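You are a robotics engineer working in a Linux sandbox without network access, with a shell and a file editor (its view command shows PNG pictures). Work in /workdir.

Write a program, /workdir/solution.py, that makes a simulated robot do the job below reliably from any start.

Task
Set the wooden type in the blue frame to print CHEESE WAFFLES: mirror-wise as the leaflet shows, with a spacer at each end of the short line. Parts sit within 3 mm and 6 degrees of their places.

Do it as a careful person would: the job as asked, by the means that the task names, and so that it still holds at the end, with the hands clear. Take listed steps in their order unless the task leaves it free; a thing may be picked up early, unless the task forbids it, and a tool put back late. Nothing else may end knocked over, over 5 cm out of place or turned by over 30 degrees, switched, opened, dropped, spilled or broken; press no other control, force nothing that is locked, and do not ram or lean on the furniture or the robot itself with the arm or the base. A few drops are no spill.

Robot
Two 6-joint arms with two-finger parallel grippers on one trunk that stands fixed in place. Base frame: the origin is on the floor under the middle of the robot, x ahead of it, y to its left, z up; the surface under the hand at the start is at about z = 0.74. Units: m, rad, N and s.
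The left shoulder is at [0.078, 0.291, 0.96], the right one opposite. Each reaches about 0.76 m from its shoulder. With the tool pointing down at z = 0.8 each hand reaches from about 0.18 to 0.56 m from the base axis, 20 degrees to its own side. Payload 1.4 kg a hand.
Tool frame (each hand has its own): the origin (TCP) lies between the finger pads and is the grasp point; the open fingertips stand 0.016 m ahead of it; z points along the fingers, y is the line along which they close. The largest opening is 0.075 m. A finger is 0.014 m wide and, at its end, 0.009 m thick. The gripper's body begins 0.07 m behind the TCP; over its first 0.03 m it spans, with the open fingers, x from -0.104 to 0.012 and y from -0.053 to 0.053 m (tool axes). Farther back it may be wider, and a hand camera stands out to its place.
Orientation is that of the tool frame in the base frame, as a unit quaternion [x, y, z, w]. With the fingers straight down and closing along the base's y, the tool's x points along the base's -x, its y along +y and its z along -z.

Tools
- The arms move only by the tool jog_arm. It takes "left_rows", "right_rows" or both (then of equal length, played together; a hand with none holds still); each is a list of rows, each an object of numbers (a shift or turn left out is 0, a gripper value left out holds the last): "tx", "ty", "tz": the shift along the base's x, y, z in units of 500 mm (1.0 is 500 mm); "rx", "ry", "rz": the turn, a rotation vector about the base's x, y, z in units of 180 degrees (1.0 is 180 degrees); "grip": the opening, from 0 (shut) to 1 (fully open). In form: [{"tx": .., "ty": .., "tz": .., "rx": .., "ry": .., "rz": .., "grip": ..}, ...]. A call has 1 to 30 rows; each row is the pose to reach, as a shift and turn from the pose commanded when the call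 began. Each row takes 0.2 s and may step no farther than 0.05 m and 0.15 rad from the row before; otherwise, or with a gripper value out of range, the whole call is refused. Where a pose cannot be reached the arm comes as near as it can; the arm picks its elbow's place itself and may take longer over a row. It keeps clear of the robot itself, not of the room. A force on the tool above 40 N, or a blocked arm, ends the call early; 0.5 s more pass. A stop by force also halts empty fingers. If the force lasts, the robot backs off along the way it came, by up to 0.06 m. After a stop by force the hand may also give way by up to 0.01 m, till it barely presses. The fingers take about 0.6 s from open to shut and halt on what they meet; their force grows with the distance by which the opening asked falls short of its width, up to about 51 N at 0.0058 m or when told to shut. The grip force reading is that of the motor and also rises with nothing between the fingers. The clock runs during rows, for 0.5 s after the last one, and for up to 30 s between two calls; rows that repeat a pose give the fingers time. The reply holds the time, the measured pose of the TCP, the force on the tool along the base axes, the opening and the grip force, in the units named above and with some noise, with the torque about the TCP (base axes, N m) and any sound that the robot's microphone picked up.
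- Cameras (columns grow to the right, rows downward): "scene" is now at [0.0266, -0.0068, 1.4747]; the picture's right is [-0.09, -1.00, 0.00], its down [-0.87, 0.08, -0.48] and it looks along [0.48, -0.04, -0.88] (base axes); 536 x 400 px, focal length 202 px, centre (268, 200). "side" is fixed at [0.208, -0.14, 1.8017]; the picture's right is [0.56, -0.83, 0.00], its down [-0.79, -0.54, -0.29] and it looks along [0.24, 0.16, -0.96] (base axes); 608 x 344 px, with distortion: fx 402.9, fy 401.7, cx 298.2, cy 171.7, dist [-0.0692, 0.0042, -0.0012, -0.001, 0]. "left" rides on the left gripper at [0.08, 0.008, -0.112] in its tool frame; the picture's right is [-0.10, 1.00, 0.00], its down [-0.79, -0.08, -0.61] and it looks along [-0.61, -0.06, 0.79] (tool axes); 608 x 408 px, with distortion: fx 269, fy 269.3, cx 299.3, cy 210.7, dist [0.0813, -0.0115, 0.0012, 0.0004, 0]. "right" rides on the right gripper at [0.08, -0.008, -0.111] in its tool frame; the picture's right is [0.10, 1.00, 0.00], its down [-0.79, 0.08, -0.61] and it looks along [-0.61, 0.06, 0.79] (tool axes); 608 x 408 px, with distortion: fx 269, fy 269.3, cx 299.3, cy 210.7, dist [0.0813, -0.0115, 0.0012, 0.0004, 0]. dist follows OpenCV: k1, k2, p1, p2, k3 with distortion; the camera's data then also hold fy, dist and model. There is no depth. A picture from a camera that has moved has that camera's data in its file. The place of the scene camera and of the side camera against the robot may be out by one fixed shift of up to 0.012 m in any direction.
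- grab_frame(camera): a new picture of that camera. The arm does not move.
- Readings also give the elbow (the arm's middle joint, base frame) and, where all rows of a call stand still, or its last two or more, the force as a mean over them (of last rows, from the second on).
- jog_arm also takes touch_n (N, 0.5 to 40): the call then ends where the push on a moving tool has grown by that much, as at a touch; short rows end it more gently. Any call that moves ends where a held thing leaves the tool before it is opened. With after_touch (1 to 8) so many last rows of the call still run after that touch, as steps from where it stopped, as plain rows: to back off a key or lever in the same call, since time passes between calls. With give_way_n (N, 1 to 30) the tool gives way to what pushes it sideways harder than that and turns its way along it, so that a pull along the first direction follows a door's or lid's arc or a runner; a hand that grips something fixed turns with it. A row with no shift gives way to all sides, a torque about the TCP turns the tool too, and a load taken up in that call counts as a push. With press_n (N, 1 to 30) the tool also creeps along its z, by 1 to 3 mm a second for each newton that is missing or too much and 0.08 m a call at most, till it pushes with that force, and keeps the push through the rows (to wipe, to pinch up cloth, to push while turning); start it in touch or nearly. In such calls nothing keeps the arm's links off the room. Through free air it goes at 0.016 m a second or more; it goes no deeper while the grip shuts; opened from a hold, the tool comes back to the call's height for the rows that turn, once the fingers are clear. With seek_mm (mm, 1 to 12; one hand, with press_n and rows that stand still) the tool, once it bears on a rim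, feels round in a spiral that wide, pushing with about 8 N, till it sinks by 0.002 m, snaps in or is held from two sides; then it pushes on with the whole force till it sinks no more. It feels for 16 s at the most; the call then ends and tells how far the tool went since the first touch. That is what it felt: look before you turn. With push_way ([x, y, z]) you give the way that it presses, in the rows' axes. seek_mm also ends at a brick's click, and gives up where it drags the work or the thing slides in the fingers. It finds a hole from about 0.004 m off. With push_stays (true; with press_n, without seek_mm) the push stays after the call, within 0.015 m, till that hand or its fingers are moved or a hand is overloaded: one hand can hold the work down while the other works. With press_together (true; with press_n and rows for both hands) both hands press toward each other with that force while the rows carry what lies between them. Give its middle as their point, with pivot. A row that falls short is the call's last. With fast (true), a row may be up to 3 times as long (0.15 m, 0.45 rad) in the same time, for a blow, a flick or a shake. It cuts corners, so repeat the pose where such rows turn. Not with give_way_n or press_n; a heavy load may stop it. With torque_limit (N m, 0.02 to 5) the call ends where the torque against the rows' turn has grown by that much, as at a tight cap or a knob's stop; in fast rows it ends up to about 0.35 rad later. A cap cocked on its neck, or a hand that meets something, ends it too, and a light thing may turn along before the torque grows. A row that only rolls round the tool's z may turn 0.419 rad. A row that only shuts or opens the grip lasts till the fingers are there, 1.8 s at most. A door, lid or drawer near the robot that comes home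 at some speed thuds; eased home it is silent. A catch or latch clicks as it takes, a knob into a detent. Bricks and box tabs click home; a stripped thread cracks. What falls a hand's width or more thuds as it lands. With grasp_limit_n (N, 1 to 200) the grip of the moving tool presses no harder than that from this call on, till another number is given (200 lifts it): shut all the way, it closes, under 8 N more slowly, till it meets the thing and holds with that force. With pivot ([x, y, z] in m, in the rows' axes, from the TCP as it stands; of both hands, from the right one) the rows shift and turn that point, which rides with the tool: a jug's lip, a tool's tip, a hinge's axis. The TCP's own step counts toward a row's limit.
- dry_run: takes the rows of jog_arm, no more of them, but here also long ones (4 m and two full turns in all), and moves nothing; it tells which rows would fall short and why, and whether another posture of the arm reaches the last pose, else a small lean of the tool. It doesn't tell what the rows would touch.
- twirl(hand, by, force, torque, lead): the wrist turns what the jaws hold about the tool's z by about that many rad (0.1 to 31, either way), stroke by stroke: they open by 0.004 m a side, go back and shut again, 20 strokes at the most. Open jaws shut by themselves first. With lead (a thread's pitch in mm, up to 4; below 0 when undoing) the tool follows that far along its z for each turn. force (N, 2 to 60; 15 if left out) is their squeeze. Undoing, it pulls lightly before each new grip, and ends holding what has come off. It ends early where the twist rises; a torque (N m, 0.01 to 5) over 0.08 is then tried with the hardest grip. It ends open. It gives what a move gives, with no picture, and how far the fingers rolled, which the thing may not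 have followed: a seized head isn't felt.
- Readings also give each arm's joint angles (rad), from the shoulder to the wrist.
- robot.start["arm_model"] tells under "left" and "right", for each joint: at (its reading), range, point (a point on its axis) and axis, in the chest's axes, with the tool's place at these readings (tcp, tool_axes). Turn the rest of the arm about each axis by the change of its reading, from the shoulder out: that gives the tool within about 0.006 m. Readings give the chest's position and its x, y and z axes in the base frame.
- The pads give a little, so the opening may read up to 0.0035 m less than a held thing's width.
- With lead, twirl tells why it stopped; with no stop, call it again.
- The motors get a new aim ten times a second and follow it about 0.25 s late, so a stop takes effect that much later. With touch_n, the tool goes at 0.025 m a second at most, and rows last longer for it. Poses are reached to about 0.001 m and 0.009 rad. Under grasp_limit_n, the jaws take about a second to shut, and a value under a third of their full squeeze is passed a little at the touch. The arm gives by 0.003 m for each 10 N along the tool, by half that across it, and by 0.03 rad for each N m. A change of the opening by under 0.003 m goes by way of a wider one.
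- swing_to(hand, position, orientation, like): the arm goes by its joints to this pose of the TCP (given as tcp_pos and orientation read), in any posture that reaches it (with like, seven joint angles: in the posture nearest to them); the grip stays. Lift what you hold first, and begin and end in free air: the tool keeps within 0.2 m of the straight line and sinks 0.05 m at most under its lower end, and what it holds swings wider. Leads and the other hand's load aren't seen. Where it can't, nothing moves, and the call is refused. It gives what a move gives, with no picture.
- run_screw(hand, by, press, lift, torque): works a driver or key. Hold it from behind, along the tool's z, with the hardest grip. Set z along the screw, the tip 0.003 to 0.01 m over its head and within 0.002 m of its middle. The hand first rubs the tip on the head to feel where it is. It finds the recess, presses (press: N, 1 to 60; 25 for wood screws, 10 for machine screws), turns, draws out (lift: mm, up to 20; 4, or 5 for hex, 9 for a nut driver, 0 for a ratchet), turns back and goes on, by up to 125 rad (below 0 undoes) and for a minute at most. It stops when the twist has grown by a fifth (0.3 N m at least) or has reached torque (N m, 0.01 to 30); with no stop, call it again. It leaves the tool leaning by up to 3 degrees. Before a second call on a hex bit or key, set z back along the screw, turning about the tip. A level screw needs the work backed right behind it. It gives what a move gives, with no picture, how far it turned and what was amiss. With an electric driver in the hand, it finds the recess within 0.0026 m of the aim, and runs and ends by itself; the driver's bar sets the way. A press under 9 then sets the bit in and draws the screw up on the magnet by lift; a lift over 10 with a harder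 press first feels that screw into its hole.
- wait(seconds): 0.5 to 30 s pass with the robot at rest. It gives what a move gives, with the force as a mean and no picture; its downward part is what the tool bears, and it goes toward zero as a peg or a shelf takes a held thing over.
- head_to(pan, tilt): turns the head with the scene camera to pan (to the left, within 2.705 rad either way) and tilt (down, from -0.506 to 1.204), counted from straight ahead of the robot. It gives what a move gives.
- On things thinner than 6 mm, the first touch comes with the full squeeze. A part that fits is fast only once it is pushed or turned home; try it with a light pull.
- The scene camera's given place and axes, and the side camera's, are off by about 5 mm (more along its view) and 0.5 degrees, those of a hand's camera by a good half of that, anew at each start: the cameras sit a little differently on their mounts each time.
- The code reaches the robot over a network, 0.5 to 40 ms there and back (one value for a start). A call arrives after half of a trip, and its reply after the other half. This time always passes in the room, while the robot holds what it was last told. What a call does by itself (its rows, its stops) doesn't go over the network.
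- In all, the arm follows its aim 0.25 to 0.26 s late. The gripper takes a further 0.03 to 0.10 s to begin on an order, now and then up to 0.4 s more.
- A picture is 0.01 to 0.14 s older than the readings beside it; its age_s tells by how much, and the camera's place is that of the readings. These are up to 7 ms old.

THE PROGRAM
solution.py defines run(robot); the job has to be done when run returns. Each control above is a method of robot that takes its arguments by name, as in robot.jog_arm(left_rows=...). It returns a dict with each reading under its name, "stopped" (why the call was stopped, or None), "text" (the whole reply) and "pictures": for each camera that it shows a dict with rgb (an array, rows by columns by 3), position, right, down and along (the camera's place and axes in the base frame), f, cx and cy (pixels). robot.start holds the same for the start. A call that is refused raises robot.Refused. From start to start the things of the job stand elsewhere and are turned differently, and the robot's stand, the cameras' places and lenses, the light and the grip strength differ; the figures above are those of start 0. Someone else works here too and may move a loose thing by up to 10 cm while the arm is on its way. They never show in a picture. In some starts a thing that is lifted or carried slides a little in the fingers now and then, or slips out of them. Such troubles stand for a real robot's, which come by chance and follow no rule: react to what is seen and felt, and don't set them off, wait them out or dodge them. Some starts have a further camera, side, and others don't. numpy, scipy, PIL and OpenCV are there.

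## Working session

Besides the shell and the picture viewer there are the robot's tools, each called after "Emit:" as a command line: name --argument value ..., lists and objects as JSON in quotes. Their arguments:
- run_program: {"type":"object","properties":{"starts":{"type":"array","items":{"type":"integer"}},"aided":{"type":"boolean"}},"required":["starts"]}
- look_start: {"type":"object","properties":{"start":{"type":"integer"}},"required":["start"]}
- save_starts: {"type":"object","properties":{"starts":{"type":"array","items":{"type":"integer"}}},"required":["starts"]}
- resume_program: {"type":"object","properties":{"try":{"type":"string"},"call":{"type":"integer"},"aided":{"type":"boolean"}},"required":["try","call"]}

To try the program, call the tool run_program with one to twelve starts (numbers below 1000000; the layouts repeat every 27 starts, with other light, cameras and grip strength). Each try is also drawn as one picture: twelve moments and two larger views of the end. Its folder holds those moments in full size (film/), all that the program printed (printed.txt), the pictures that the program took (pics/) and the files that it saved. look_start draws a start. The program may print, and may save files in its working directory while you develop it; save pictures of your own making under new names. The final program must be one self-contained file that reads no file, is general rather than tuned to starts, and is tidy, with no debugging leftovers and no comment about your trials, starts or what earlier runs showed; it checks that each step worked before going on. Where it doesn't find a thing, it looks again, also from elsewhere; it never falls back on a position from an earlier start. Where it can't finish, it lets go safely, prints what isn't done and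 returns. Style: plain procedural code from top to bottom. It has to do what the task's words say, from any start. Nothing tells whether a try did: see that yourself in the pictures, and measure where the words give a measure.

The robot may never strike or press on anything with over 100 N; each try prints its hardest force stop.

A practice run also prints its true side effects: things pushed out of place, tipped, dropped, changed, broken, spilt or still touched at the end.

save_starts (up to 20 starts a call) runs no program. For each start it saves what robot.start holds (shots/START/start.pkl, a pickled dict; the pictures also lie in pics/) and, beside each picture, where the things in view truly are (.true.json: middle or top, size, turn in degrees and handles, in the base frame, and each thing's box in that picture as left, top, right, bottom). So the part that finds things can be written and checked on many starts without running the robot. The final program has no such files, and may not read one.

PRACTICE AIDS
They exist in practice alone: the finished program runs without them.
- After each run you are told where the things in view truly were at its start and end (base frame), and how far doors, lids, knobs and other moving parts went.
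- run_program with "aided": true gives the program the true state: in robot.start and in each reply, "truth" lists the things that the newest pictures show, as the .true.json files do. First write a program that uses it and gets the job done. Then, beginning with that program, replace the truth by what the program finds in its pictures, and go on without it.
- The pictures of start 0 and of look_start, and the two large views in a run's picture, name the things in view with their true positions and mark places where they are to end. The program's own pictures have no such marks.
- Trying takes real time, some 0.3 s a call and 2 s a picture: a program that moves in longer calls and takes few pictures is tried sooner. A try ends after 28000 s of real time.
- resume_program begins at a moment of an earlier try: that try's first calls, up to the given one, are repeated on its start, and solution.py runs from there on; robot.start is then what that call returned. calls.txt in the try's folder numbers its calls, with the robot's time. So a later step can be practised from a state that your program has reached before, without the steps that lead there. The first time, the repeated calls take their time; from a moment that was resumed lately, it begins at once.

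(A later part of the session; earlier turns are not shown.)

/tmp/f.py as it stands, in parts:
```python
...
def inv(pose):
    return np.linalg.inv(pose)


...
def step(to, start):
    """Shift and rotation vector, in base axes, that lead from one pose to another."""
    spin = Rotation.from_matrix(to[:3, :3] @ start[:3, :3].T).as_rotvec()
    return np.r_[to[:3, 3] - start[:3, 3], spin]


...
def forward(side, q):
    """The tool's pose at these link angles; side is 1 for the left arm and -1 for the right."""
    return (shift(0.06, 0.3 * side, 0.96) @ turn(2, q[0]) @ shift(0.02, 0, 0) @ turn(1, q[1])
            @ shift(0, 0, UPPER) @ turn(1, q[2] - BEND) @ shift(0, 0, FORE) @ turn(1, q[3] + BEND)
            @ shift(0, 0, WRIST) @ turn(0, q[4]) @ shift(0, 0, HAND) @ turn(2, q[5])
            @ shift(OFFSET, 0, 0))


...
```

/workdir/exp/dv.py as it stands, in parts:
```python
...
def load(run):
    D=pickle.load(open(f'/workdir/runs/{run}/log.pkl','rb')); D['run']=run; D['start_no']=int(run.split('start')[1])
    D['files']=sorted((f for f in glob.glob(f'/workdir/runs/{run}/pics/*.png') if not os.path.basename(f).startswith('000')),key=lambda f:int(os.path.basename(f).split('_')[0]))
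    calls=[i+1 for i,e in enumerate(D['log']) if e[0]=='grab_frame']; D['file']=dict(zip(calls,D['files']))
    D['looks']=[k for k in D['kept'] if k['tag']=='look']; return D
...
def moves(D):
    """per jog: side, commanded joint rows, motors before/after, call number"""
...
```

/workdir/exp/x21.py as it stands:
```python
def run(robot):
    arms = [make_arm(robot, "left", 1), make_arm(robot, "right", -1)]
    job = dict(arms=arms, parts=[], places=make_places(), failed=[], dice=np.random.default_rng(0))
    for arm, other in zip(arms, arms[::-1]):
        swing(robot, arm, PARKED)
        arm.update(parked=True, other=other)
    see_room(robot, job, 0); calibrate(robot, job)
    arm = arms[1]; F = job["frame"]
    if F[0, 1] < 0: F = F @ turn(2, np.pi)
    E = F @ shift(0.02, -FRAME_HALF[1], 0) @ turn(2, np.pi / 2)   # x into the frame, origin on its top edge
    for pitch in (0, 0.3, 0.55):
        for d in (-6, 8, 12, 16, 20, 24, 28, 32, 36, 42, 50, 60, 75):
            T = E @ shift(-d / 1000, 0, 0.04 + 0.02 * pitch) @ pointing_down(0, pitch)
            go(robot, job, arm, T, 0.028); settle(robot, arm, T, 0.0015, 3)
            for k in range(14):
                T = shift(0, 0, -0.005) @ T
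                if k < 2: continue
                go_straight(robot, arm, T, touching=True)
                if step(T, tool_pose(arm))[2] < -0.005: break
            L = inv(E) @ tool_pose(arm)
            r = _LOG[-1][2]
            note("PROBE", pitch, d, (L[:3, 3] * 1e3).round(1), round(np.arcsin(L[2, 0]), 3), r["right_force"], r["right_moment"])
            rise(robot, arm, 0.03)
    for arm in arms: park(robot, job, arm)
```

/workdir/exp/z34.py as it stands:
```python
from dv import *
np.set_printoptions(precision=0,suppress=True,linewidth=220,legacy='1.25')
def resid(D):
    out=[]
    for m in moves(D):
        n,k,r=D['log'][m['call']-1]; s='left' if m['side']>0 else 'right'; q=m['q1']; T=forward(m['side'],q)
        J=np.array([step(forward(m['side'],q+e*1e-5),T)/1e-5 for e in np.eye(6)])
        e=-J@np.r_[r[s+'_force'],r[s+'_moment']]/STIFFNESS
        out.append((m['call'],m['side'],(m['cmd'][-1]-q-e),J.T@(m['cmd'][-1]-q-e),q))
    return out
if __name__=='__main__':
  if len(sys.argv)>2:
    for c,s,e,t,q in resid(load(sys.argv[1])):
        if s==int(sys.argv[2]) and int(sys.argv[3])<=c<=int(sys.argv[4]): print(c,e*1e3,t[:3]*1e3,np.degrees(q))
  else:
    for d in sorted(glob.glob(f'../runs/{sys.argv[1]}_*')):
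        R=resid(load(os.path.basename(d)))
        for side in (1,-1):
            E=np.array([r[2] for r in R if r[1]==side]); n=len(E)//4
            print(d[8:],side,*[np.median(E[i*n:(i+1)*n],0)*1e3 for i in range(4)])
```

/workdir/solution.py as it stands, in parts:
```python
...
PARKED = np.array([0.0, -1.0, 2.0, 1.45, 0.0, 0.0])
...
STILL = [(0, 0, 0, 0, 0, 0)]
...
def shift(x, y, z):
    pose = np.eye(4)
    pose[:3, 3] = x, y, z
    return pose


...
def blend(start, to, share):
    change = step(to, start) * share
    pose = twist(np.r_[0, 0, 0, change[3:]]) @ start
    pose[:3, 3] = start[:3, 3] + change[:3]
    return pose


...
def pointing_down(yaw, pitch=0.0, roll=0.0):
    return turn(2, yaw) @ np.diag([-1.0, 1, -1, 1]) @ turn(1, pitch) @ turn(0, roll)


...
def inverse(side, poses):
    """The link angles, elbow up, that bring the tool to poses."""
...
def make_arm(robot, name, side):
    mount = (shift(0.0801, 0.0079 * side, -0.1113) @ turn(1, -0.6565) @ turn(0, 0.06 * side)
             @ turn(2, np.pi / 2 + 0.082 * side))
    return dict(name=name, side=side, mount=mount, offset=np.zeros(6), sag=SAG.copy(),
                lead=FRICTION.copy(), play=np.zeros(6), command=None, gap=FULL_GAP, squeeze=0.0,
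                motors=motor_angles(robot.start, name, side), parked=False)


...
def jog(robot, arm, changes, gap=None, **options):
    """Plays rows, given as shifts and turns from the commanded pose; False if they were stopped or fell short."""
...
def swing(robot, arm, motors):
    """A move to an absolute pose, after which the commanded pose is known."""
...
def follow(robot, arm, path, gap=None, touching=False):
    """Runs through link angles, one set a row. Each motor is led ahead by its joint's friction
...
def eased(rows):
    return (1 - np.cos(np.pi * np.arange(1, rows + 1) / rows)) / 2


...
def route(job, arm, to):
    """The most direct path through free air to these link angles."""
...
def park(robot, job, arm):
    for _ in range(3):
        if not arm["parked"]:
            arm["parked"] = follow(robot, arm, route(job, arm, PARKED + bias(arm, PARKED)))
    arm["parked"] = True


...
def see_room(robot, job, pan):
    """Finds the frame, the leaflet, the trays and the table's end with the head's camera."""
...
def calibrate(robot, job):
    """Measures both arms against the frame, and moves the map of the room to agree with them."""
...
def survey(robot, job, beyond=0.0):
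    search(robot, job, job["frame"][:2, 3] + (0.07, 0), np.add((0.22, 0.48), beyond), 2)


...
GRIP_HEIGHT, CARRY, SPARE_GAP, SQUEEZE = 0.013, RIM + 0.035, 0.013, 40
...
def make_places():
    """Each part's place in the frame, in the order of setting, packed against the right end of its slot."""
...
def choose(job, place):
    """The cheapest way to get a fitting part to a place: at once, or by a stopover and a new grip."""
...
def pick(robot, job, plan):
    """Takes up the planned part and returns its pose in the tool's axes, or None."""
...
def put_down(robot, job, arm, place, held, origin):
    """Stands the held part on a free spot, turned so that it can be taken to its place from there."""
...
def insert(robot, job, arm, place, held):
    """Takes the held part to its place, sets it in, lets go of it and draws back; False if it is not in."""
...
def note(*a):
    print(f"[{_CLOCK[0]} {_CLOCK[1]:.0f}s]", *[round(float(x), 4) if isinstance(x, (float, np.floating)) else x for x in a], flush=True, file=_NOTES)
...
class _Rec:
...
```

```bash
cd /workdir/exp; cat > z35.py <<'EOF'
from dv import *
np.set_printoptions(precision=0,suppress=True,linewidth=220,legacy='1.25')
D=load(sys.argv[1]); side=int(sys.argv[2]); c0,c1=map(int,sys.argv[3].split(':'))
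for m in moves(D):
    if m['side']==side and c0<=m['call']<=c1 and len(m['cmd'])>3:
        d=m['cmd'][-1]-m['cmd'][max(0,len(m['cmd'])-6)]
        print(m['call'],len(m['cmd'])-1,np.degrees(m['q1']),' '.join(f"{'+' if a>0 else '-'}{e*1e3:4.0f} " for a,e in zip(d,m['cmd'][-1]-m['q1'])),m['force'],round(m['gap']*1e3))
EOF
python3 z35.py 023_start264 -1 1:135;  python3 z35.py 023_start264 -1 385:412
```

```text
22 16 [  24.   18.   86.   79.  -11. -110.] +  16  +  21  - -16  -  15  - -10  -  -9  [-6. -4. -3.] 75
24 8 [  19.   -0.  122.   43.  -17. -105.] - -11  - -19  +  17  - -26  - -14  +  10  [6. 2. 0.] 75
26 8 [ 51.  -4. 127.  40.  20. -84.] +  13  - -14  +  11  - -16  +  24  +  16  [4. 3. 1.] 75
28 14 [42. 47. 63. 79. 18. 14.] -  -9  +  26  - -14  +  10  -  -8  +  17  [-9. -8. -0.] 75
30 8 [ 30.  15. 105.  57.  23.  21.] -  -3  - -30  +  18  - -11  +  18  +  19  [ 6.  5. -0.] 75
32 7 [  3.  24.  92.  75. -14.  53.] -  -5  +  20  - -14  +  11  - -18  +  20  [-8.  0. -1.] 75
34 8 [  6. -16. 135.  45. -22.  78.] +   9  - -16  +  13  - -16  - -15  +  14  [ 6. -2.  1.] 75
36 7 [ 43.  -0. 108.  78.  11. 113.] +   7  +  21  - -23  +  21  +  16  +  14  [-4. -5. -2.] 75
38 26 [ -6.  51.  49.  54.  17. -91.] - -11  +  26  -  -9  - -19  +  13  - -15  [-8.  2. -1.] 75
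40 7 [-15.  42.  63.  72.  17. -79.] -  -5  - -32  +   7  +  14  +   8  +  10  [11. -2. -0.] 75
42 12 [ 29.  30.  75.  71.   2. -65.] +  10  - -38  +  18  - -10  -  -8  +  14  [9. 4. 2.] 75
44 8 [ 26.  36.  64.  76.   1. -27.] - -12  +  22  - -11  +  11  - -11  +  13  [-10.  -4.  -3.] 75
46 11 [-17.  25.  91.  73.  21.  -3.] -   1  - -29  +  15  - -10  +  18  +  23  [ 9. -1.  0.] 75
48 8 [-2. 32. 72. 74. -0.  4.] +   3  +  20  - -11  +   8  - -12  +   6  [-9. -1. -3.] 75
50 6 [ 7. 24. 91. 77. -1.  4.] +   4  - -34  +  25  +   5  -   6  - -16  [9. 0. 0.] 75
52 9 [10. 47. 53. 62.  0.  4.] +   5  +  33  - -31  -  -2  +   8  -  -8  [-13.  -4.  -2.] 75
54 13 [-34.  40.  66.  71. -17.  87.] - -11  - -38  +  24  +   2  - -18  +  14  [ 9. -5.  1.] 75
56 14 [ -2. -58. 115.  83.  -1.  -1.] +  43  - -16  +  21  +  17  +  33  -  10  [ 1. -2.  4.] 75
72 14 [ 30.  10. 132.  34.   1.  98.] +  14  +  18  +  10  - -14  +   1  +  20  [ 1. -1.  3.] 51
74 5 [ 30.  15. 124.  37.   1.  98.] -  12  +  20  - -14  +   9  -   1  -  17  [-5. -5.  0.] 51
76 7 [ 30.  16. 136.  23.  -1.  94.] +  12  +  22  +   5  - -13  - -10  -  -5  [ 0. -1.  3.] 51
77 3 [ 30.  16. 134.  24.   0.  94.] +  13  -  -3  - -12  - -21  +  11  +  15  [-1. -2. -2.] 51
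78 5 [ 31.  20. 136.  19.  -0.  94.] +   1  +  19  +  10  - -16  - -16  -   1  [-0. -2.  3.] 51
79 3 [ 30.  19. 136.  19.  -1.  94.] - -11  - -16  - -15  - -18  + -12  - -13  [-1.  1. -3.] 51
80 3 [ 30.  20. 136.  19.  -1.  94.] -  -9  +  22  +   4  - -11  +   4  + -13  [-1.  1.  4.] 51
81 3 [ 30.  20. 136.  19.   0.  94.] -  -7  +  21  - -15  +  -5  +  11  - -11  [-6. -1.  2.] 51
85 6 [ 30.   9. 129.  35.   0.  94.] -   4  - -28  -   6  +  -3  -   2  -   8  [-0. -0. -4.] 27
86 23 [ 31.  21. 116.  23.   8. -56.] +   0  +  18  +  25  - -28  +  14  - -15  [-0.  0.  3.] 27
87 4 [ 30.  23. 117.  20.   7. -56.] -  -6  +  14  +  37  - -39  -  -5  -  -8  [0. 1. 3.] 27
89 12 [ 29.  24. 120.  15.   7. -57.] -  -2  - -32  +  28  - -27  -  -4  -  -4  [ 6.  6. -3.] 27
90 9 [ 30.  27. 121.  13.   8. -56.] -  10  +  25  +  30  +   2  - -22  +  15  [ 2. -1.  5.] 27
91 7 [ 30.  26. 122.  12.   7. -56.] +  17  - -18  +  41  +  41  - -27  +  26  [ 6.  1. -2.] 27
92 18 [ 26.  36. 103.  35.  -1. -60.] -  -4  +  24  -   1  +  38  - -27  -  -3  [-6. -3.  1.] 27
93 5 [ 26.  37. 103.  35.  -0. -60.] -  -7  +  25  -   5  - -29  +   5  -  -9  [-9. -2.  3.] 27
94 10 [ 25.  36. 104.  35.  -1. -61.] - -21  - -25  +  33  +  16  +  49  - -10  [ 7.  8. -3.] 27
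95 5 [ 25.  37. 103.  35.  -1. -60.] +   3  +  21  -   5  - -29  -  -8  +   8  [-7. -3.  3.] 27
98 11 [ 30.  21. 117.  23.   8. -56.] +  15  - -31  +  29  - -30  +  16  +  16  [ 7.  2. -2.] 41
100 14 [39. 50. 65. 41. 15. 45.] +  11  +  18  -   9  +  -1  +  18  +  17  [-8. -8. -1.] 41
102 6 [39. 53. 69. 33. 14. 40.] -   2  +  23  +  37  - -34  - -12  - -14  [-1.  0.  4.] 41
103 3 [39. 53. 70. 32. 14. 40.] +   2  +  23  +  31  - -26  +  18  -  -8  [-2. -1.  3.] 41
104 5 [39. 55. 71. 29. 14. 40.] -   2  +  25  +  25  - -20  -  -2  +  13  [-0.  0.  3.] 41
108 6 [39. 50. 65. 39. 14. 40.] +   3  - -42  -   3  +   3  +   2  +   3  [ 0. -1. -4.] 27
109 8 [34. 54. 58. 58. 23. 81.] -  -8  +  13  -  26  + -19  +  16  +  14  [-11.  -8.   0.] 27
111 9 [34. 58. 64. 48. 23. 81.] -  -2  +  17  +  46  - -44  -   2  - -15  [1. 1. 3.] 27
114 6 [34. 55. 58. 56. 23. 80.] -   2  - -54  -  24  +  -8  -   4  -   3  [-0.  0. -4.] 40
115 23 [ 36.  56.  57.  62.  -1. -97.] +  10  +   9  -  30  + -12  -  -9  - -10  [-5. -4.  0.] 51
117 6 [ 37.  58.  61.  55.   0. -98.] +   9  +  10  +  50  - -36  +  11  - -13  [ 1. -0.  2.] 41
118 5 [ 36.  59.  63.  52.  -1. -98.] -  -5  +  18  +  45  - -40  -  -7  +   2  [0. 1. 3.] 41
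119 3 [ 36.  59.  63.  52.  -0. -98.] +  10  +  18  +  45  - -36  +  15  -   1  [-0. -0.  3.] 41
120 3 [ 36.  59.  63.  52.  -0. -98.] -   3  +  18  -  39  + -30  - -12  +   2  [-0.  0.  2.] 41
124 6 [ 36.  55.  58.  62.  -0. -98.] -   1  - -46  -  37  + -24  -   2  -   3  [-1. -1. -3.] 26
125 10 [ 33.  22. 115.  24.   9. -53.] - -17  - -36  +  41  - -44  +  11  +   7  [ 6.  4. -2.] 26
126 4 [ 33.  24. 117.  20.   8. -54.] - -11  +  24  +  28  - -38  - -10  - -11  [-1.  1.  3.] 26
128 12 [ 32.  26. 118.  17.   8. -54.] - -15  - -25  +  33  - -42  - -11  - -17  [ 5.  5. -3.] 26
129 9 [ 32.  28. 119.  13.   8. -54.] + -16  +  39  +  28  +  -2  - -17  +  11  [-1.  1.  6.] 26
130 7 [ 33.  27. 120.  13.   8. -54.] +  10  - -19  +  41  +  33  - -27  +  19  [ 8.  2. -3.] 26
131 18 [ 28.  38. 101.  35.  -1. -57.] - -12  +  30  -  24  +  37  - -31  -  -8  [-4. -2.  3.] 26
132 5 [ 28.  38. 101.  35.  -0. -57.] - -16  +  40  -  19  - -24  +  -1  - -15  [-7. -2.  5.] 26
133 10 [ 27.  37. 102.  36.   0. -58.] - -26  - -29  +  42  +   5  +  30  - -18  [ 7.  6. -3.] 26
134 5 [ 28.  38. 102.  35.  -0. -58.] +  -1  +  29  -  27  - -30  - -20  - -17  [-3. -4.  5.] 26
396 17 [52. 55. 56. 47.  1.  8.] +   5  +  24  -  -5  - -27  - -11  - -14  [ -8. -10.   0.] 51
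398 5 [52. 58. 58. 43.  1.  9.] +   6  +  18  +  30  - -36  +  14  +  13  [ 2. -1.  2.] 51
399 3 [52. 58. 57. 42.  2.  9.] +   9  - -38  -  13  - -34  +  10  +  18  [-0. -1. -2.] 51
400 3 [52. 58. 59. 42.  1.  9.] -   7  + -14  +  21  + -25  -  -9  -  16  [4. 4. 0.] 51
401 4 [52. 60. 59. 40.  2.  9.] -   6  +   9  +  39  - -43  +   8  +   8  [-3. -4.  1.] 51
402 3 [52. 60. 59. 40.  1.  9.] -   7  - -49  +  48  - -43  -  -9  -  -4  [ 6.  6. -2.] 51
406 6 [52. 58. 49. 50.  1.  9.] -  -2  - -61  -  36  + -17  +  -0  -  -1  [ 0.  0. -4.] 27
407 13 [ 30.   3. 136.  11.  -7. -57.] - -17  - -21  +  21  - -28  - -16  - -17  [ 4.  5. -1.] 27
408 4 [ 30.   8. 138.   7.  -7. -56.] - -16  +  13  +  17  - -25  - -14  +   5  [-2.  0.  3.] 27
410 11 [ 29.   8. 140.   3.  -7. -57.] - -13  - -25  +  27  - -30  - -12  - -19  [ 5.  5. -2.] 27
411 9 [ 30.  12. 141.  -0.  -7. -57.] -  -2  +  30  +  32  +  -3  - -22  +  11  [ 1. -1.  6.] 27
412 7 [ 30.  10. 142.  -0.  -7. -57.] +   8  - -14  +  37  +  40  - -28  +  17  [ 7.  1. -3.] 27
```

```bash
cd /workdir/exp; cat > z36.py <<'EOF'
from dv import *
import collections,re
D=load('023_start264')
for c in range(81,88):
    n,k,r=D['log'][c-1]; print(c,n,{a:b for a,b in k.items() if 'rows' not in a},[len(v) for a,v in k.items() if 'rows' in a],r['time_s'],r['right_tcp_pos'],r['right_force'],r['right_finger_gap'],r['right_grasp_force'],[(a,b) for a,b in r.items() if not re.match('left_|right_|chest|head|time_s|stopped|pictures',a)])
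C=collections.Counter()
for d in sorted(glob.glob('../runs/023_*')):
    for n,k,r in load(os.path.basename(d))['log']:
        if not isinstance(r,str):
            for a in r: C[re.sub(r'[\d.]+','#',a)]+=1
print(C)
EOF
python3 z36.py; sed -n '80,88p' ../runs/023_start264/calls.txt | cut -c1-400
```

```text
81 jog_arm {'fast': False} [3] 130.8 [0.2916, -0.1148, 0.7727] [-5.6, -1.4, 1.7] 0.0509 0.0 [("right joints allow a turn about the tool's z of", [0.349, -3.84])]
82 jog_arm {'fast': False} [2] 131.7 [0.2922, -0.1139, 0.7728] [-1.5, -1.1, -1.6] 0.0509 0.0 [("right joints allow a turn about the tool's z of", [0.349, -3.84])]
83 jog_arm {'grasp_limit_n': 40} [1] 134.0 [0.2944, -0.115, 0.7745] [-2.3, -1.2, -0.8] 0.0271 36.1 [("right joints allow a turn about the tool's z of", [0.349, -3.84])]
84 jog_arm {} [2] 135.0 [0.2936, -0.1142, 0.7743] [-3.1, -1.2, -1.3] 0.0271 36.5 [("right joints allow a turn about the tool's z of", [0.349, -3.84])]
85 jog_arm {'fast': False} [6] 136.7 [0.2983, -0.1122, 0.8414] [-0.2, -0.2, -3.5] 0.0271 36.0 [("right joints allow a turn about the tool's z of", [0.349, -3.84])]
86 jog_arm {'fast': True} [23] 141.8 [0.4166, -0.1535, 0.8385] [-0.5, 0.1, 2.7] 0.027 35.4 [("right joints allow a turn about the tool's z of", [3.142, -1.047])]
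87 jog_arm {'fast': False} [4] 143.2 [0.4198, -0.1553, 0.8246] [0.1, 1.2, 3.1] 0.027 35.4 [("right joints allow a turn about the tool's z of", [3.142, -1.047])]
Counter({'stopped': 7401, 'pictures': 7401, 'time_s': 5819, 'left_tcp_pos': 5819, 'left_orientation': 5819, 'left_force': 5819, 'left_moment': 5819, 'left_finger_gap': 5819, 'left_grasp_force': 5819, 'left_joint angles': 5819, 'left_elbow': 5819, 'right_tcp_pos': 5819, 'right_orientation': 5819, 'right_force': 5819, 'right_moment': 5819, 'right_finger_gap': 5819, 'right_grasp_force': 5819, 'right_joint angles': 5819, 'right_elbow': 5819, 'chest position': 5819, 'chest axes': 5819, 'head pan, tilt': 5819, "right joints allow a turn about the tool's z of": 3809, "left joints allow a turn about the tool's z of": 1948, 'taken': 1582, 'left_mean force': 949, 'right_mean force': 949, 'stops so far': 352, 'right hand out of reach, approached as far as the arm can': 6, 'stopped in row # (left hand)': 3, 'left hand out of reach, approached as far as the arm can': 1})
80 129.6 s jog_arm
81 130.8 s jog_arm
82 131.7 s jog_arm
83 134.0 s jog_arm
84 135.0 s jog_arm
85 136.7 s jog_arm
86 141.8 s jog_arm
87 143.2 s jog_arm
88 143.2 s grab_frame
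```

```bash
cd /workdir/exp; python3 z34.py 023_start264 -1 60 125 | cut -c1-110; python3 - <<'EOF'
from z34 import *
# change of the residual across shutting calls
A=[]
for d in sorted(glob.glob('../runs/023_*')):
    D=load(os.path.basename(d)); R={r[0]:r for r in resid(D)}; M={m['call']:m for m in moves(D)}
    for c,(n,k,r) in enumerate(D['log'],1):
        if 'grasp_limit_n' in k and c in R and c-1 in R and c+1 in R:
            A.append(np.r_[M[c+1]['q1']-M[c]['q0'],R[c+1][2]-R[c-1][2]]*1e3)
A=np.array(A); print(len(A))
for a in A[np.argsort(-np.abs(A[:,2]))[:14]]: print(a[:6],a[6:])
print(A[:,6:].std(0))
EOF
```

```text
72 [ 10.   7.   1. -13.   9.  13.] [ 1.  2. -2.] [ 30.  10. 132.  34.   1.  98.]
74 [  9.  29.  17. 158.  26. -16.] [-42. -25. -17.] [ 30.  15. 124.  37.   1.  98.]
76 [  8.  12.  -2. -14.  -8.   5.] [-0.  4. -2.] [ 30.  16. 136.  23.  -1.  94.]
77 [10. 10.  6. 41. 35. -2.] [-11. -10.  -6.] [ 30.  16. 134.  24.   0.  94.]
78 [-3. 12. 10. 13.  2. -9.] [-8. -6. -5.] [ 31.  20. 136.  19.  -0.  94.]
79 [-8. -4. -5.  6. -6. -9.] [ 2. -0.  2.] [ 30.  19. 136.  19.  -1.  94.]
80 [ -6.  12.  -2.  -1. -28.  -5.] [-3.  2. -2.] [ 30.  20. 136.  19.  -1.  94.]
81 [  1.  28.  11. 125. -30. -24.] [-38. -16. -12.] [ 30.  20. 136.  19.   0.  94.]
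82 [-2.  6. 10. 44. 11. -8.] [-13. -10.  -5.] [ 30.  20. 136.  19.   0.  94.]
83 [ 3.  3. 17. 46.  1. -7.] [-17.  -9.  -6.] [ 30.  20. 135.  19.   0.  94.]
84 [ 5.  9. 24. 68. -9. -9.] [-26. -12.  -9.] [ 30.  19. 135.  19.   0.  94.]
85 [  5. -17.  17.   6.  16.   1.] [-5. -4. -0.] [ 30.   9. 129.  35.   0.  94.]
86 [  1.   8.  19. -27.  17. -15.] [ 0. -3. -5.] [ 31.  21. 116.  23.   8. -56.]
87 [ -2.   0.  25. -62.   0. -10.] [ 5.  2. -3.] [ 30.  23. 117.  20.   7. -56.]
89 [  11.  -34.   -2. -184.  -56.  -13.] [37. 36. 20.] [ 29.  24. 120.  15.   7. -57.]
90 [  4.   2.  11. -46.  31.  -6.] [ 7. -0.  1.] [ 30.  27. 121.  13.   8. -56.]
91 [ 11. -21.  17. -90. -18.  -6.] [12. 15.  8.] [ 30.  26. 122.  12.   7. -56.]
92 [ -9.  31.  27. 175.  -5.  29.] [-53. -28. -17.] [ 26.  36. 103.  35.  -1. -60.]
93 [ -2.  30.  39. 172. -14.  29.] [-58. -25. -20.] [ 26.  37. 103.  35.  -0. -60.]
94 [   3.  -32.   -5. -207.  -38.  -22.] [50. 31. 11.] [ 25.  36. 104.  35.  -1. -61.]
95 [ -0.  26.  34. 149.   9.  29.] [-49. -25. -16.] [ 25.  37. 103.  35.  -1. -60.]
96 [ 1.  2. 18. 16.  6.  6.] [-10.  -5.  -4.] [ 25.  36. 103.  35.  -1. -60.]
97 [ 0.  6. 20. 18. -0.  6.] [-12.  -6.  -6.] [ 25.  36. 103.  35.  -1. -60.]
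98 [  15.  -31.    4. -174.    2.  -14.] [35. 26. 20.] [ 30.  21. 117.  23.   8. -56.]
100 [  1.  37.  50. 258.  37. -28.] [-59. -55. -52.] [39. 50. 65. 41. 15. 45.]
102 [  9.   0.  25. -38. -21.  -5.] [-4.  7. -6.] [39. 53. 69. 33. 14. 40.]
103 [  3.   7.  28.  14.  13. -11.] [-10.  -9. -13.] [39. 53. 70. 32. 14. 40.]
104 [  5.   7.  16. -27.  -4.   3.] [-2.  3. -7.] [39. 55. 71. 29. 14. 40.]
105 [  1.  11.  48. 132.   8. -15.] [-37. -31. -30.] [39. 54. 71. 29. 14. 40.]
106 [ -5.  18.  63. 199.  23. -23.] [-51. -50. -43.] [39. 54. 71. 30. 14. 40.]
107 [ -0.  13.  60. 197.  12. -24.] [-52. -45. -40.] [39. 54. 71. 30. 14. 40.]
108 [ -1. -17.  19.  36.   7.  -4.] [-8. -9.  0.] [39. 50. 65. 39. 14. 40.]
109 [-11.  32.  72. 305.  11. -52.] [-78. -62. -48.] [34. 54. 58. 58. 23. 81.]
111 [ -1.  -5.  29. -90.  11.  -4.] [12.  5. -2.] [34. 58. 64. 48. 23. 81.]
112 [ -5.  14.  40. 153.   7. -24.] [-42. -33. -24.] [34. 57. 64. 48. 23. 80.]
113 [ -5.   0.  26.  86.   8. -16.] [-22. -20. -11.] [34. 57. 64. 48. 23. 80.]
114 [  3. -28.  39.   7.  -9.   3.] [-9. -3.  2.] [34. 55. 58. 56. 23. 80.]
115 [  5.  17.  52. 136.   5.  24.] [-41. -28. -27.] [ 36.  56.  57.  62.  -1. -97.]
117 [  2.  -5.  39. -57.  33. -15.] [ 5. -2. -5.] [ 37.  58.  61.  55.   0. -98.]
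118 [ -1.  -2.  32. -61.  -2.  -5.] [ 4.  3. -6.] [ 36.  59.  63.  52.  -1. -98.]
119 [  8.   0.  37. -24.  26.   2.] [-5. -4. -8.] [ 36.  59.  63.  52.  -0. -98.]
120 [  8.   5.  33. -24. -12.  -1.] [ -8.   2. -11.] [ 36.  59.  63.  52.  -0. -98.]
121 [ -2. -14.  19. -81.   4. -12.] [14.  8.  5.] [ 36.  59.  63.  52.  -0. -98.]
122 [ -6.   5.  40. 111.  12.  27.] [-30. -29. -16.] [ 36.  59.  64.  52.  -0. -98.]
123 [ -8.   5.  40. 100.  16.  18.] [-27. -28. -16.] [ 36.  59.  64.  52.  -0. -98.]
124 [ -2. -23.  53.  14.  -1.   5.] [-12. -10.  -4.] [ 36.  55.  58.  62.  -0. -98.]
125 [  -8.  -40.   13. -201.  -29.  -20.] [39. 27. 20.] [ 33.  22. 115.  24.   9. -53.]
257
[  0.  -2.  23. -14.   0.   0.] [  3.   9. -14.  61. -11.  -5.]
[ -1.  -4. -23.  22.   0.   0.] [  7.  32.  65. 219.  -4. -15.]
[  0.   0. -19.  14.   0.   0.] [  0. -11.   7. -61.  -6.  11.]
[ 0.  0. 15. -5.  0.  0.] [ 12.  34.  43. 354. -25.  16.]
[  2.   0. -14.   5.   0.   0.] [  -5.   -8.   -1. -104.    7.  -13.]
[  0.   2. -14.   9.   0.   0.] [ 2.  8. 30. 84. -2. 18.]
[ 0.  0. 14. -9.  0.  2.] [  3.  -1. -12.  33. -10. -11.]
[  0.   0.  14. -14.   1.   0.] [ -1.  -6. -26. -49.   5.  -5.]
[ 0. -2. 12. -4.  0.  0.] [  6.  -5. -16.  -2. -16.   1.]
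[ -2.   0. -12.   8.   0.   0.] [  4.  -6.   4. -41. -11.  -2.]
[  0.   0. -12.   3.   0.   0.] [-3.  1. 23. 56. 19.  3.]
[ 2. -2. 10. -3. -1.  0.] [ -6.  19.  21. 181.  11.  30.]
[  0.   0.  10. -12.  -2.   0.] [ -1.  -6. -19. -11.  -0.   4.]
[ 0.  0. -8. 12.  2.  0.] [ -5.  -4.   5. -18.   5.   0.]
[ 4.  8. 14. 71. 13.  8.]
```

```bash
cd /workdir/exp; cat > z37.py <<'EOF'
from dv import *
np.set_printoptions(precision=0,suppress=True,linewidth=250,legacy='1.25')
EDGE=np.array([[-7,-28,-17,-15,-16,-16],[7,25,14,10,15,16]])*1e-3
def series(D,side):
    out=[]
    for m in moves(D):
        if m['side']!=side or len(m['cmd'])<5 or m['q1'][1]<-.5: continue
        n,k,r=D['log'][m['call']-1]
        T=forward(side,m['q1'])
        if T[2,3]<.80: continue
        d=m['cmd'][-1]-m['cmd'][max(0,len(m['cmd'])-6)]; ok=(np.abs(d)>.015)&(np.abs(m['q1']-m['q0'])>.02)
        J=np.array([step(forward(side,m['q1']+e*1e-5),T)/1e-5 for e in np.eye(6)]).T
        out.append((m['call'],np.where(ok,m['cmd'][-1]-m['q1']-np.where(d>0,EDGE[1],EDGE[0]),np.nan),np.linalg.inv(J)))
    return out
for d in sorted(glob.glob(f'../runs/{sys.argv[1]}_*')):
    D=load(os.path.basename(d))
    for side in (1,-1):
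        S=series(D,side); txt=[]
        for c0 in range(0,600,60):
            W=[s for s in S if c0<=s[0]<c0+60]
            if len(W)<5: txt.append(' '*14); continue
            e=np.concatenate([s[1] for s in W]); A=np.vstack([s[2][:,:3] for s in W]); ok=np.isfinite(e)
            x=np.linalg.lstsq(A[ok],e[ok],rcond=None)[0]*1e3; txt.append(f'[{x[0]:4.0f}{x[1]:4.0f}{x[2]:4.0f}]')
        print(d[-3:],'L' if side>0 else 'R',*txt)
EOF
python3 z37.py 023
```

```text
261 L [   0  -1  -0] [  -1  -0  -0] [  -3   0  -0] [  -0  -1  -1] [  -1  -2   0] [  -2  -3   2] [  -2   0  -0] [   0  -0  -2]                [  -0  -1  -2]
261 R [   1   1  -0] [   2   0   0]                [  -5  -2   1] [   3   3 -12]                               [  -1  -3  -1] [   0   0  -0]               
263 L [   0   0  -0] [   0  -0   1]                [  -1   2   1] [  -1   0  -2] [  -0   1  -1] [  -1  -1  -0] [  -2   1  -2]                              
263 R [   1   0   0] [   0  -1  -1] [   0  -0  -0] [   1   0   0]                               [   1  -2  -2] [  -3  -1  -1]                              
264 L [   0   0  -0] [  -1   0   1]                               [  -1  -0  -3] [  -1   1  -2] [  -2   1  -2] [  -1  -0  -2]                              
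264 R [  -0   0  -0] [  -3  -1  -2] [  -1  -2  -2] [   1  -1   1] [  -2  -2  -1] [  -1  -2  -3] [  -1  -2  -2]                [   1  -2  -1] [  -0  -0  -1]
266 L [  -0   0  -0]                                              [   0   2   0]                                                                           
266 R [   1   0  -0] [  -1   0  -1] [  -1   1  -1] [  -2  -3  -3] [  -3  -2  -2] [  -2   0  -3] [   1   0   1] [   0   3  -2] [  -1   1  -2]               
268 L [   0  -1   1] [   0  -0  -0]                               [   1   2  -1]                                                                           
268 R [   0  -0  -0] [  -0   0  -1] [   0  -0  -0] [   0   0  -1] [   0  -1  -1] [  -0  -1  -1] [  -1   0  -2] [   1  -1  -1] [  -2  -2  -0] [  -0  -0  -2]
272 L [  -0   0  -0] [   0  -1  -1]                [  -1   1  -0] [  -1   2  -2] [  -2   1  -2] [   0   1   0] [   0  -1  -1] [  -3   1  -2]               
272 R [   0   1  -1] [  -0   0  -3] [  -1   1  -2] [  -2   2  -2]                [  -0  -1   1]                [  -2   2  -4]                [  -1  -1  -1]
282 L [   1  -1  -1] [   0   0  -0]                [  -1   1  -2] [  -2   3  -4] [  -1   1  -1] [  -1   0  -2]                [  -1   0  -1] [   1   2   0]
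282 R [   0   1  -1] [  -1  -0  -1] [  -2  -3  -3]                                                             [   1   1   1] [   1   0   2]               
285 L [  -0   1   1] [  -0  -1  -0]                               [  -3   1  -5] [  -2  -1  -1]                                                            
285 R [   0   1  -0] [  -2  -1  -2] [  -2  -0  -2] [  -1  -1  -2] [  -4   2  -1] [  -1  -2  -1] [  -1   1  -2] [  -2   1  -2] [  -1   1  -5] [  -2   2  -4]
286 L [   0  -1  -1] [   0   0  -1] [  -2   2  -2] [  -2   1  -2]                                                                                          
286 R [   0  -0  -1] [  -0  -0  -1] [  -2  -0  -1] [   1   1   1] [  -2  -0  -2] [  -2   0  -1] [  -2   0  -0] [  -0  -1   0]                              
287 L [   0  -0   0] [  -0  -1  -0]                                                                                                                        
287 R [  -0  -0   0] [  -1   1  -1] [  -1  -1  -2] [  -3  -3  -1] [   1   1  -1] [  -2   1  -2] [  -2  -0  -1] [   1   1  -1]                              
313 L [   0  -1  -1] [   0  -0  -0]                [  -2   1  -3]                                                                                          
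313 R [   0   0  -0] [   0  -1  -3] [  -5  -2  -2] [  -1  -1  -1] [  -1   1  -3] [  -2   2   2] [  -2  -1  -0] [  -0  -1  -2] [   1   0  -0]               
340 L [   0  -1  -1] [   0   0  -1] [  -1   1  -2] [  -1   1  -3]                                                                                          
340 R [   0  -1   0] [   0  -0  -1] [  -3   1  -1] [  -0   0  -0] [  -1  -1  -4] [  -2   3   2] [  -2   1  -1] [  -2   0  -1] [  -1   1  -1]               
```

```bash
cd /workdir; cat bx.sh; cat > exp/x23.py <<'EOF'

def gauge(robot, job, arm, tag):
    P = shift(0.40, 0.2 * arm["side"], 0.88) @ pointing_down(0)
    park(robot, job, arm["other"])
    follow(robot, arm, route(job, arm, inverse(arm["side"], P)), touching=True)
    q0 = inverse(arm["side"], P)
    out = []
    for sgn in (1, -1, 1, -1):
        A = forward(arm["side"], q0 + sgn * np.array([.06, .09, .09, -.09, .06, .06]))
        path = [blend(arm["command"], A, s) for s in eased(4)] + [blend(A, P, s) for s in eased(7)] + [P]
        jog(robot, arm, [step(p, arm["command"]) for p in path], fast=True); arm["command"] = P
        out.append(arm["motors"] - q0)
    m = np.mean(out, 0)
    note("GAUGE", arm["name"], tag, (m * 1e3).round(), ((out[0] + out[2] - out[1] - out[3]) / 4 * 1e3).round(), (step(forward(arm["side"], q0 + m), P)[:3] * 1e3).round(1))

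def run(robot):
    robot = _Rec(robot)
    arms = [make_arm(robot, "left", 1), make_arm(robot, "right", -1)]
    job = dict(arms=arms, parts=[], places=make_places(), failed=[], dice=np.random.default_rng(0))
    for arm, other in zip(arms, arms[::-1]):
        swing(robot, arm, PARKED)
        arm.update(parked=True, other=other)
    see_room(robot, job, 0)
    arm = arms[1]
    gauge(robot, job, arm, "first")
    calibrate(robot, job)
    survey(robot, job)
    gauge(robot, job, arm, "surveyed")
    for _ in range(3):
        jog(robot, arm, STILL, 0, grasp_limit_n=SQUEEZE); jog(robot, arm, STILL * 2); jog(robot, arm, STILL, 0.05)
    gauge(robot, job, arm, "empty shuts")
    for n, place in enumerate(job["places"][:4]):
        plan = choose(job, place)
        held = pick(robot, job, plan)
        if held is None: continue
        gauge(robot, job, plan["arm"], "picked")
        if plan["direct"] and insert(robot, job, plan["arm"], place, held): place["filled"] = True
        else: put_down(robot, job, plan["arm"], place, held, plan["pose"])
        gauge(robot, job, plan["arm"], "released")
        if n % 2:
            swing(robot, plan["arm"], plan["arm"]["motors"])
            gauge(robot, job, plan["arm"], "swung")
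    for arm in arms: park(robot, job, arm)
    _pickle.dump(dict(start=robot.start, log=_LOG, kept=_KEPT), open('log.pkl', 'wb'))
EOF
./bx.sh x23; tail -60 solution.py | head -30
```

```text
#!/bin/bash
# build an experiment: sources + exp/$1.py (overrides run) + recorder
cat src/[0-9]*.py exp/$1.py exp/devtail.py > solution.py; python3 -c "compile(open('solution.py').read(),'s','exec')"
    arms = [make_arm(robot, "left", 1), make_arm(robot, "right", -1)]
    job = dict(arms=arms, parts=[], places=make_places(), failed=[], dice=np.random.default_rng(0))
    for arm, other in zip(arms, arms[::-1]):
        swing(robot, arm, PARKED)
        arm.update(parked=True, other=other)
    see_room(robot, job, 0)
    arm = arms[1]
    gauge(robot, job, arm, "first")
    calibrate(robot, job)
    survey(robot, job)
    gauge(robot, job, arm, "surveyed")
    for _ in range(3):
        jog(robot, arm, STILL, 0, grasp_limit_n=SQUEEZE); jog(robot, arm, STILL * 2); jog(robot, arm, STILL, 0.05)
    gauge(robot, job, arm, "empty shuts")
    for n, place in enumerate(job["places"][:4]):
        plan = choose(job, place)
        held = pick(robot, job, plan)
        if held is None: continue
        gauge(robot, job, plan["arm"], "picked")
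        if plan["direct"] and insert(robot, job, plan["arm"], place, held): place["filled"] = True
        else: put_down(robot, job, plan["arm"], place, held, plan["pose"])
        gauge(robot, job, plan["arm"], "released")
        if n % 2:
            swing(robot, plan["arm"], plan["arm"]["motors"])
            gauge(robot, job, plan["arm"], "swung")
    for arm in arms: park(robot, job, arm)
    _pickle.dump(dict(start=robot.start, log=_LOG, kept=_KEPT), open('log.pkl', 'wb'))


# ---- development harness
```

```bash
cd /workdir; sed -i '/    robot = _Rec(robot)/d; /_pickle.dump/d' exp/x23.py; ./bx.sh x23
```

```text
(no output)
```

Emit:
run_program --starts '[264,285]' --aided true

```text
start 264: the program ran to its end; ended at 472 s after 231 calls; force stops 0; side effects: none; picture: runs/024_start264/film.png
truly, at the start (base frame, m): type frame middle [0.399, -0.106, 0.751], turned -91.0 degrees; letter c block middle [0.494, 0.005, 0.752], turned 0.0 degrees; letter h block middle [0.574, -0.327, 0.752], turned 157.0 degrees; letter e block middle [0.524, -0.147, 0.752], turned -10.0 degrees; letter e block middle [0.276, -0.088, 0.752], turned -147.0 degrees; letter s block middle [0.523, -0.34, 0.752], turned 177.0 degrees; letter e block middle [0.302, 0.015, 0.752], turned -120.0 degrees; letter w block middle [0.297, 0.295, 0.752], turned -119.0 degrees; letter a block middle [0.33, 0.1, 0.757], turned -1.0 degrees; letter f block middle [0.31, -0.491, 0.752], turned 21.0 degrees; letter f block middle [0.286, 0.242, 0.752], turned -52.0 degrees; letter l block middle [0.442, -0.481, 0.752], turned 73.0 degrees; letter e block middle [0.561, 0.066, 0.752], turned 81.0 degrees; letter s block middle [0.54, -0.217, 0.752], turned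 149.0 degrees; metal spacer middle [0.29, -0.132, 0.75], turned -64.0 degrees; metal spacer middle [0.487, 0.284, 0.75], turned -135.0 degrees
truly, at the end (base frame, m): type frame middle [0.399, -0.106, 0.751], turned -91.0 degrees; letter c block middle [0.506, -0.041, 0.752], turned -42.0 degrees; letter h block middle [0.425, -0.155, 0.764], turned -91.0 degrees; letter e block middle [0.524, -0.147, 0.752], turned -10.0 degrees; letter e block middle [0.276, -0.088, 0.752], turned -147.0 degrees; letter s block middle [0.523, -0.34, 0.752], turned 177.0 degrees; letter e block middle [0.425, -0.133, 0.764], turned -91.0 degrees; letter w block middle [0.297, 0.295, 0.752], turned -119.0 degrees; letter a block middle [0.33, 0.1, 0.757], turned -1.0 degrees; letter f block middle [0.31, -0.491, 0.752], turned 21.0 degrees; letter f block middle [0.286, 0.242, 0.752], turned -52.0 degrees; letter l block middle [0.442, -0.481, 0.752], turned 73.0 degrees; letter e block middle [0.561, 0.066, 0.752], turned 81.0 degrees; letter s block middle [0.54, -0.217, 0.752], turned 149.0 degrees; metal spacer middle [0.425, -0.179, 0.762], turned 90.0 degrees; metal spacer middle [0.487, 0.284, 0.75], turned -135.0 degrees

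start 285: the program ran to its end; ended at 508 s after 240 calls; force stops 0; side effects: none; picture: runs/024_start285/film.png
truly, at the start (base frame, m): type frame middle [0.51, -0.112, 0.751], turned -93.0 degrees; letter c block middle [0.48, -0.244, 0.752], turned 20.0 degrees; letter h block middle [0.586, -0.255, 0.752], turned -39.0 degrees; letter e block middle [0.451, 0.137, 0.757], turned -177.0 degrees; letter e block middle [0.461, -0.317, 0.757], turned 32.0 degrees; letter s block middle [0.662, -0.081, 0.752], turned -45.0 degrees; letter e block middle [0.669, -0.16, 0.752], turned 169.0 degrees; letter w block middle [0.491, 0.083, 0.757], turned -66.0 degrees; letter a block middle [0.436, 0.053, 0.757], turned 4.0 degrees; letter f block middle [0.609, -0.158, 0.752], turned -93.0 degrees; letter f block middle [0.376, -0.044, 0.752], turned -154.0 degrees; letter l block middle [0.45, -0.39, 0.757], turned 114.0 degrees; letter e block middle [0.45, 0.227, 0.752], turned 61.0 degrees; letter s block middle [0.708, -0.484, 0.752], turned 176.0 degrees; metal spacer middle [0.403, -0.243, 0.75], turned -107.0 degrees; metal spacer middle [0.55, 0.24, 0.75], turned -83.0 degrees
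truly, at the end (base frame, m): type frame middle [0.51, -0.112, 0.751], turned -93.0 degrees; letter c block middle [0.534, -0.169, 0.764], turned -93.0 degrees; letter h block middle [0.536, -0.147, 0.764], turned 88.0 degrees; letter e block middle [0.451, 0.137, 0.757], turned -177.0 degrees; letter e block middle [0.537, -0.125, 0.764], turned -92.0 degrees; letter s block middle [0.662, -0.081, 0.752], turned -45.0 degrees; letter e block middle [0.669, -0.16, 0.752], turned 169.0 degrees; letter w block middle [0.491, 0.083, 0.757], turned -66.0 degrees; letter a block middle [0.436, 0.053, 0.757], turned 4.0 degrees; letter f block middle [0.609, -0.158, 0.752], turned -93.0 degrees; letter f block middle [0.376, -0.044, 0.752], turned -154.0 degrees; letter l block middle [0.45, -0.39, 0.757], turned 114.0 degrees; letter e block middle [0.45, 0.227, 0.752], turned 61.0 degrees; letter s block middle [0.708, -0.484, 0.752], turned 176.0 degrees; metal spacer middle [0.534, -0.186, 0.762], turned -93.0 degrees; metal spacer middle [0.55, 0.24, 0.75], turned -83.0 degrees
```

```bash
cd /workdir; grep -hE "GAUGE|gripped|PLAN" runs/024_start264/notes.txt | cut -c1-170; echo; grep -hE "GAUGE|gripped|PLAN" runs/024_start285/notes.txt | cut -c1-170
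```

```text
[9 20s] GAUGE right first [-0.  1.  3.  1.  1.  1.] [  9.  28.  11. -12.  12.  11.] [-1.1 -0.4 -0.9]
[82 156s] GAUGE right surveyed [-0. -1. 11. -3. -1. -1.] [ 11.  27.  16. -12.  13.  11.] [-2.3 -0.6 -1.9]
[96 182s] GAUGE right empty shuts [ 1.  3.  3. -1.  1.  2.] [  9.  27.  14. -13.  12.  12.] [-0.9 -0.1 -1.6]
[105 197s]   gripped 27.0 [ 0.9  0.7 -0.2  4.  -5.2 -9.6]
[111 213s] GAUGE right picked [-0. 10. -6.  4. -1. -1.] [  9.  29.  10. -12.  11.  10.] [-0.1  0.1 -2.1]
[129 255s] GAUGE right released [  3.  14. -14.   7.   0.   3.] [ 9. 30.  9. -9. 11. 12.] [ 1.2  1.4 -1.4]
[137 268s]   gripped 27.0 [ 0.9  0.2  0.1 -3.2  1.4 -4.2]
[143 284s] GAUGE right picked [ 1. 11. -8.  2. -1.  1.] [  8.  28.  15. -13.  12.   9.] [ 0.8  1.  -1.9]
[154 308s] GAUGE right released [  2.  12. -13.   8.   0.   1.] [ 12.  25.  11. -12.  13.  12.] [ 0.7  0.8 -1. ]
[160 322s] GAUGE right swung [ 1.  9. -7.  3. -1.  2.] [ 10.  28.  13. -13.  12.  11.] [ 0.6  0.9 -1.5]
[169 333s]   gripped 26.8 [ 3.1 -1.2  4.6 -1.2 -5.7 -1.4]
[175 349s] GAUGE right picked [  2.   9. -10.   6.  -0.   2.] [  8.  27.  13. -14.  11.  12.] [ 0.8  1.2 -0.7]
[193 390s] GAUGE right released [ -1.   7. -15.  17.   0.  -1.] [  9.  25.  13. -13.  11.  10.] [ 0.1 -0.5  1.4]
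[200 400s]   gripped 26.7 [ 0.8  1.5 -1.9  0.5 -1.5 -0.2]
[206 416s] GAUGE right picked [ -2.   9. -18.  18.  -1.  -1.] [ 12.  31.   8. -10.  14.  14.] [ 0.8 -0.5  1.5]
[224 456s] GAUGE right released [ -0.   9. -21.  19.   1.   0.] [ 10.  26.  12. -12.  11.  11.] [1.1 0.1 1.9]
[230 469s] GAUGE right swung [ -3.   9. -21.  18.  -1.  -2.] [  9.  28.  13. -12.  13.  11.] [ 1.6 -0.6  1.9]

[9 20s] GAUGE right first [-0.  3.  1.  3. -0. -2.] [  9.  27.  14. -10.  15.  13.] [-1.4 -0.5 -1.1]
[84 163s] GAUGE right surveyed [ 1.  3.  3. -0.  2. -0.] [  8.  25.  16. -13.  15.  12.] [-1.2 -0.2 -1.6]
[98 189s] GAUGE right empty shuts [ 0.  4.  1.  4.  0. -1.] [  8.  25.  14. -12.  13.  11.] [-1.6 -0.5 -1.3]
[110 207s]   gripped 26.7 [ 1.7  0.1  1.9  2.3 -9.7 -3.3]
[116 224s] GAUGE right picked [  0.  10. -14.  12.   2.   0.] [  8.  27.  14. -12.  14.  13.] [ 0.8 -0.1 -0. ]
[134 265s] GAUGE right released [ -1.   8. -15.  11.   1.  -2.] [  9.  25.  14. -12.  14.  13.] [ 1.4 -0.1  0.9]
[141 275s]   gripped 26.9 [ 0.8  0.1 -1.2  3.8 -6.   1.7]
[147 291s] GAUGE right picked [  1.   6. -12.  11.   2.   1.] [  8.  24.  17. -13.  14.  14.] [0.7 0.3 0.9]
[165 332s] GAUGE right released [  2.  10. -17.  15.   0.   1.] [  7.  25.  14. -13.  13.  11.] [0.6 1.  0.6]
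[171 346s] GAUGE right swung [  2.   6. -12.  10.   1.   1.] [  8.  25.  16. -14.  14.  11.] [0.7 0.8 0.8]
[178 358s]   gripped 26.9 [ 1.2  0.1  0.9 -1.3 -3.3  6.2]
[184 374s] GAUGE right picked [  0.   8. -14.  13.   0.  -0.] [  7.  25.  13. -12.  14.  11.] [0.4 0.2 0.5]
[202 415s] GAUGE right released [  1.   8. -12.  11.   1.  -0.] [  8.  25.  13. -15.  15.  11.] [0.3 0.4 0.2]
[209 432s]   gripped 26.7 [ 0.6 -1.5 -0.1 -2.  -2.3 -3.2]
[215 448s] GAUGE right picked [  1.  12. -15.  13.   3.   2.] [  9.  25.  15. -14.  15.  12.] [ 0.7  0.3 -0.3]
[233 490s] GAUGE right released [  2.  10. -15.  15.   2.   1.] [  8.  23.  14. -13.  15.  12.] [0.1 0.5 0.3]
[239 504s] GAUGE right swung [  1.  10. -16.  16.   2.   0.] [  8.  25.  14. -11.  15.  12.] [0.4 0.3 0.7]
```

```bash
cd /workdir; ls runs/023_start261/film | head -20; python3 -c "
import cv2,glob
fs=sorted(glob.glob('runs/023_start261/film/*.png')); im=cv2.imread(fs[5]); print(im.shape); cv2.imwrite('view/a.png',im)"
```

```text
00_0s.png
01_37s.png
02_75s.png
03_114s.png
04_166s.png
05_236s.png
06_369s.png
07_512s.png
08_671s.png
09_787s.png
10_921s.png
11_1063s.png
(400, 640, 3)
```

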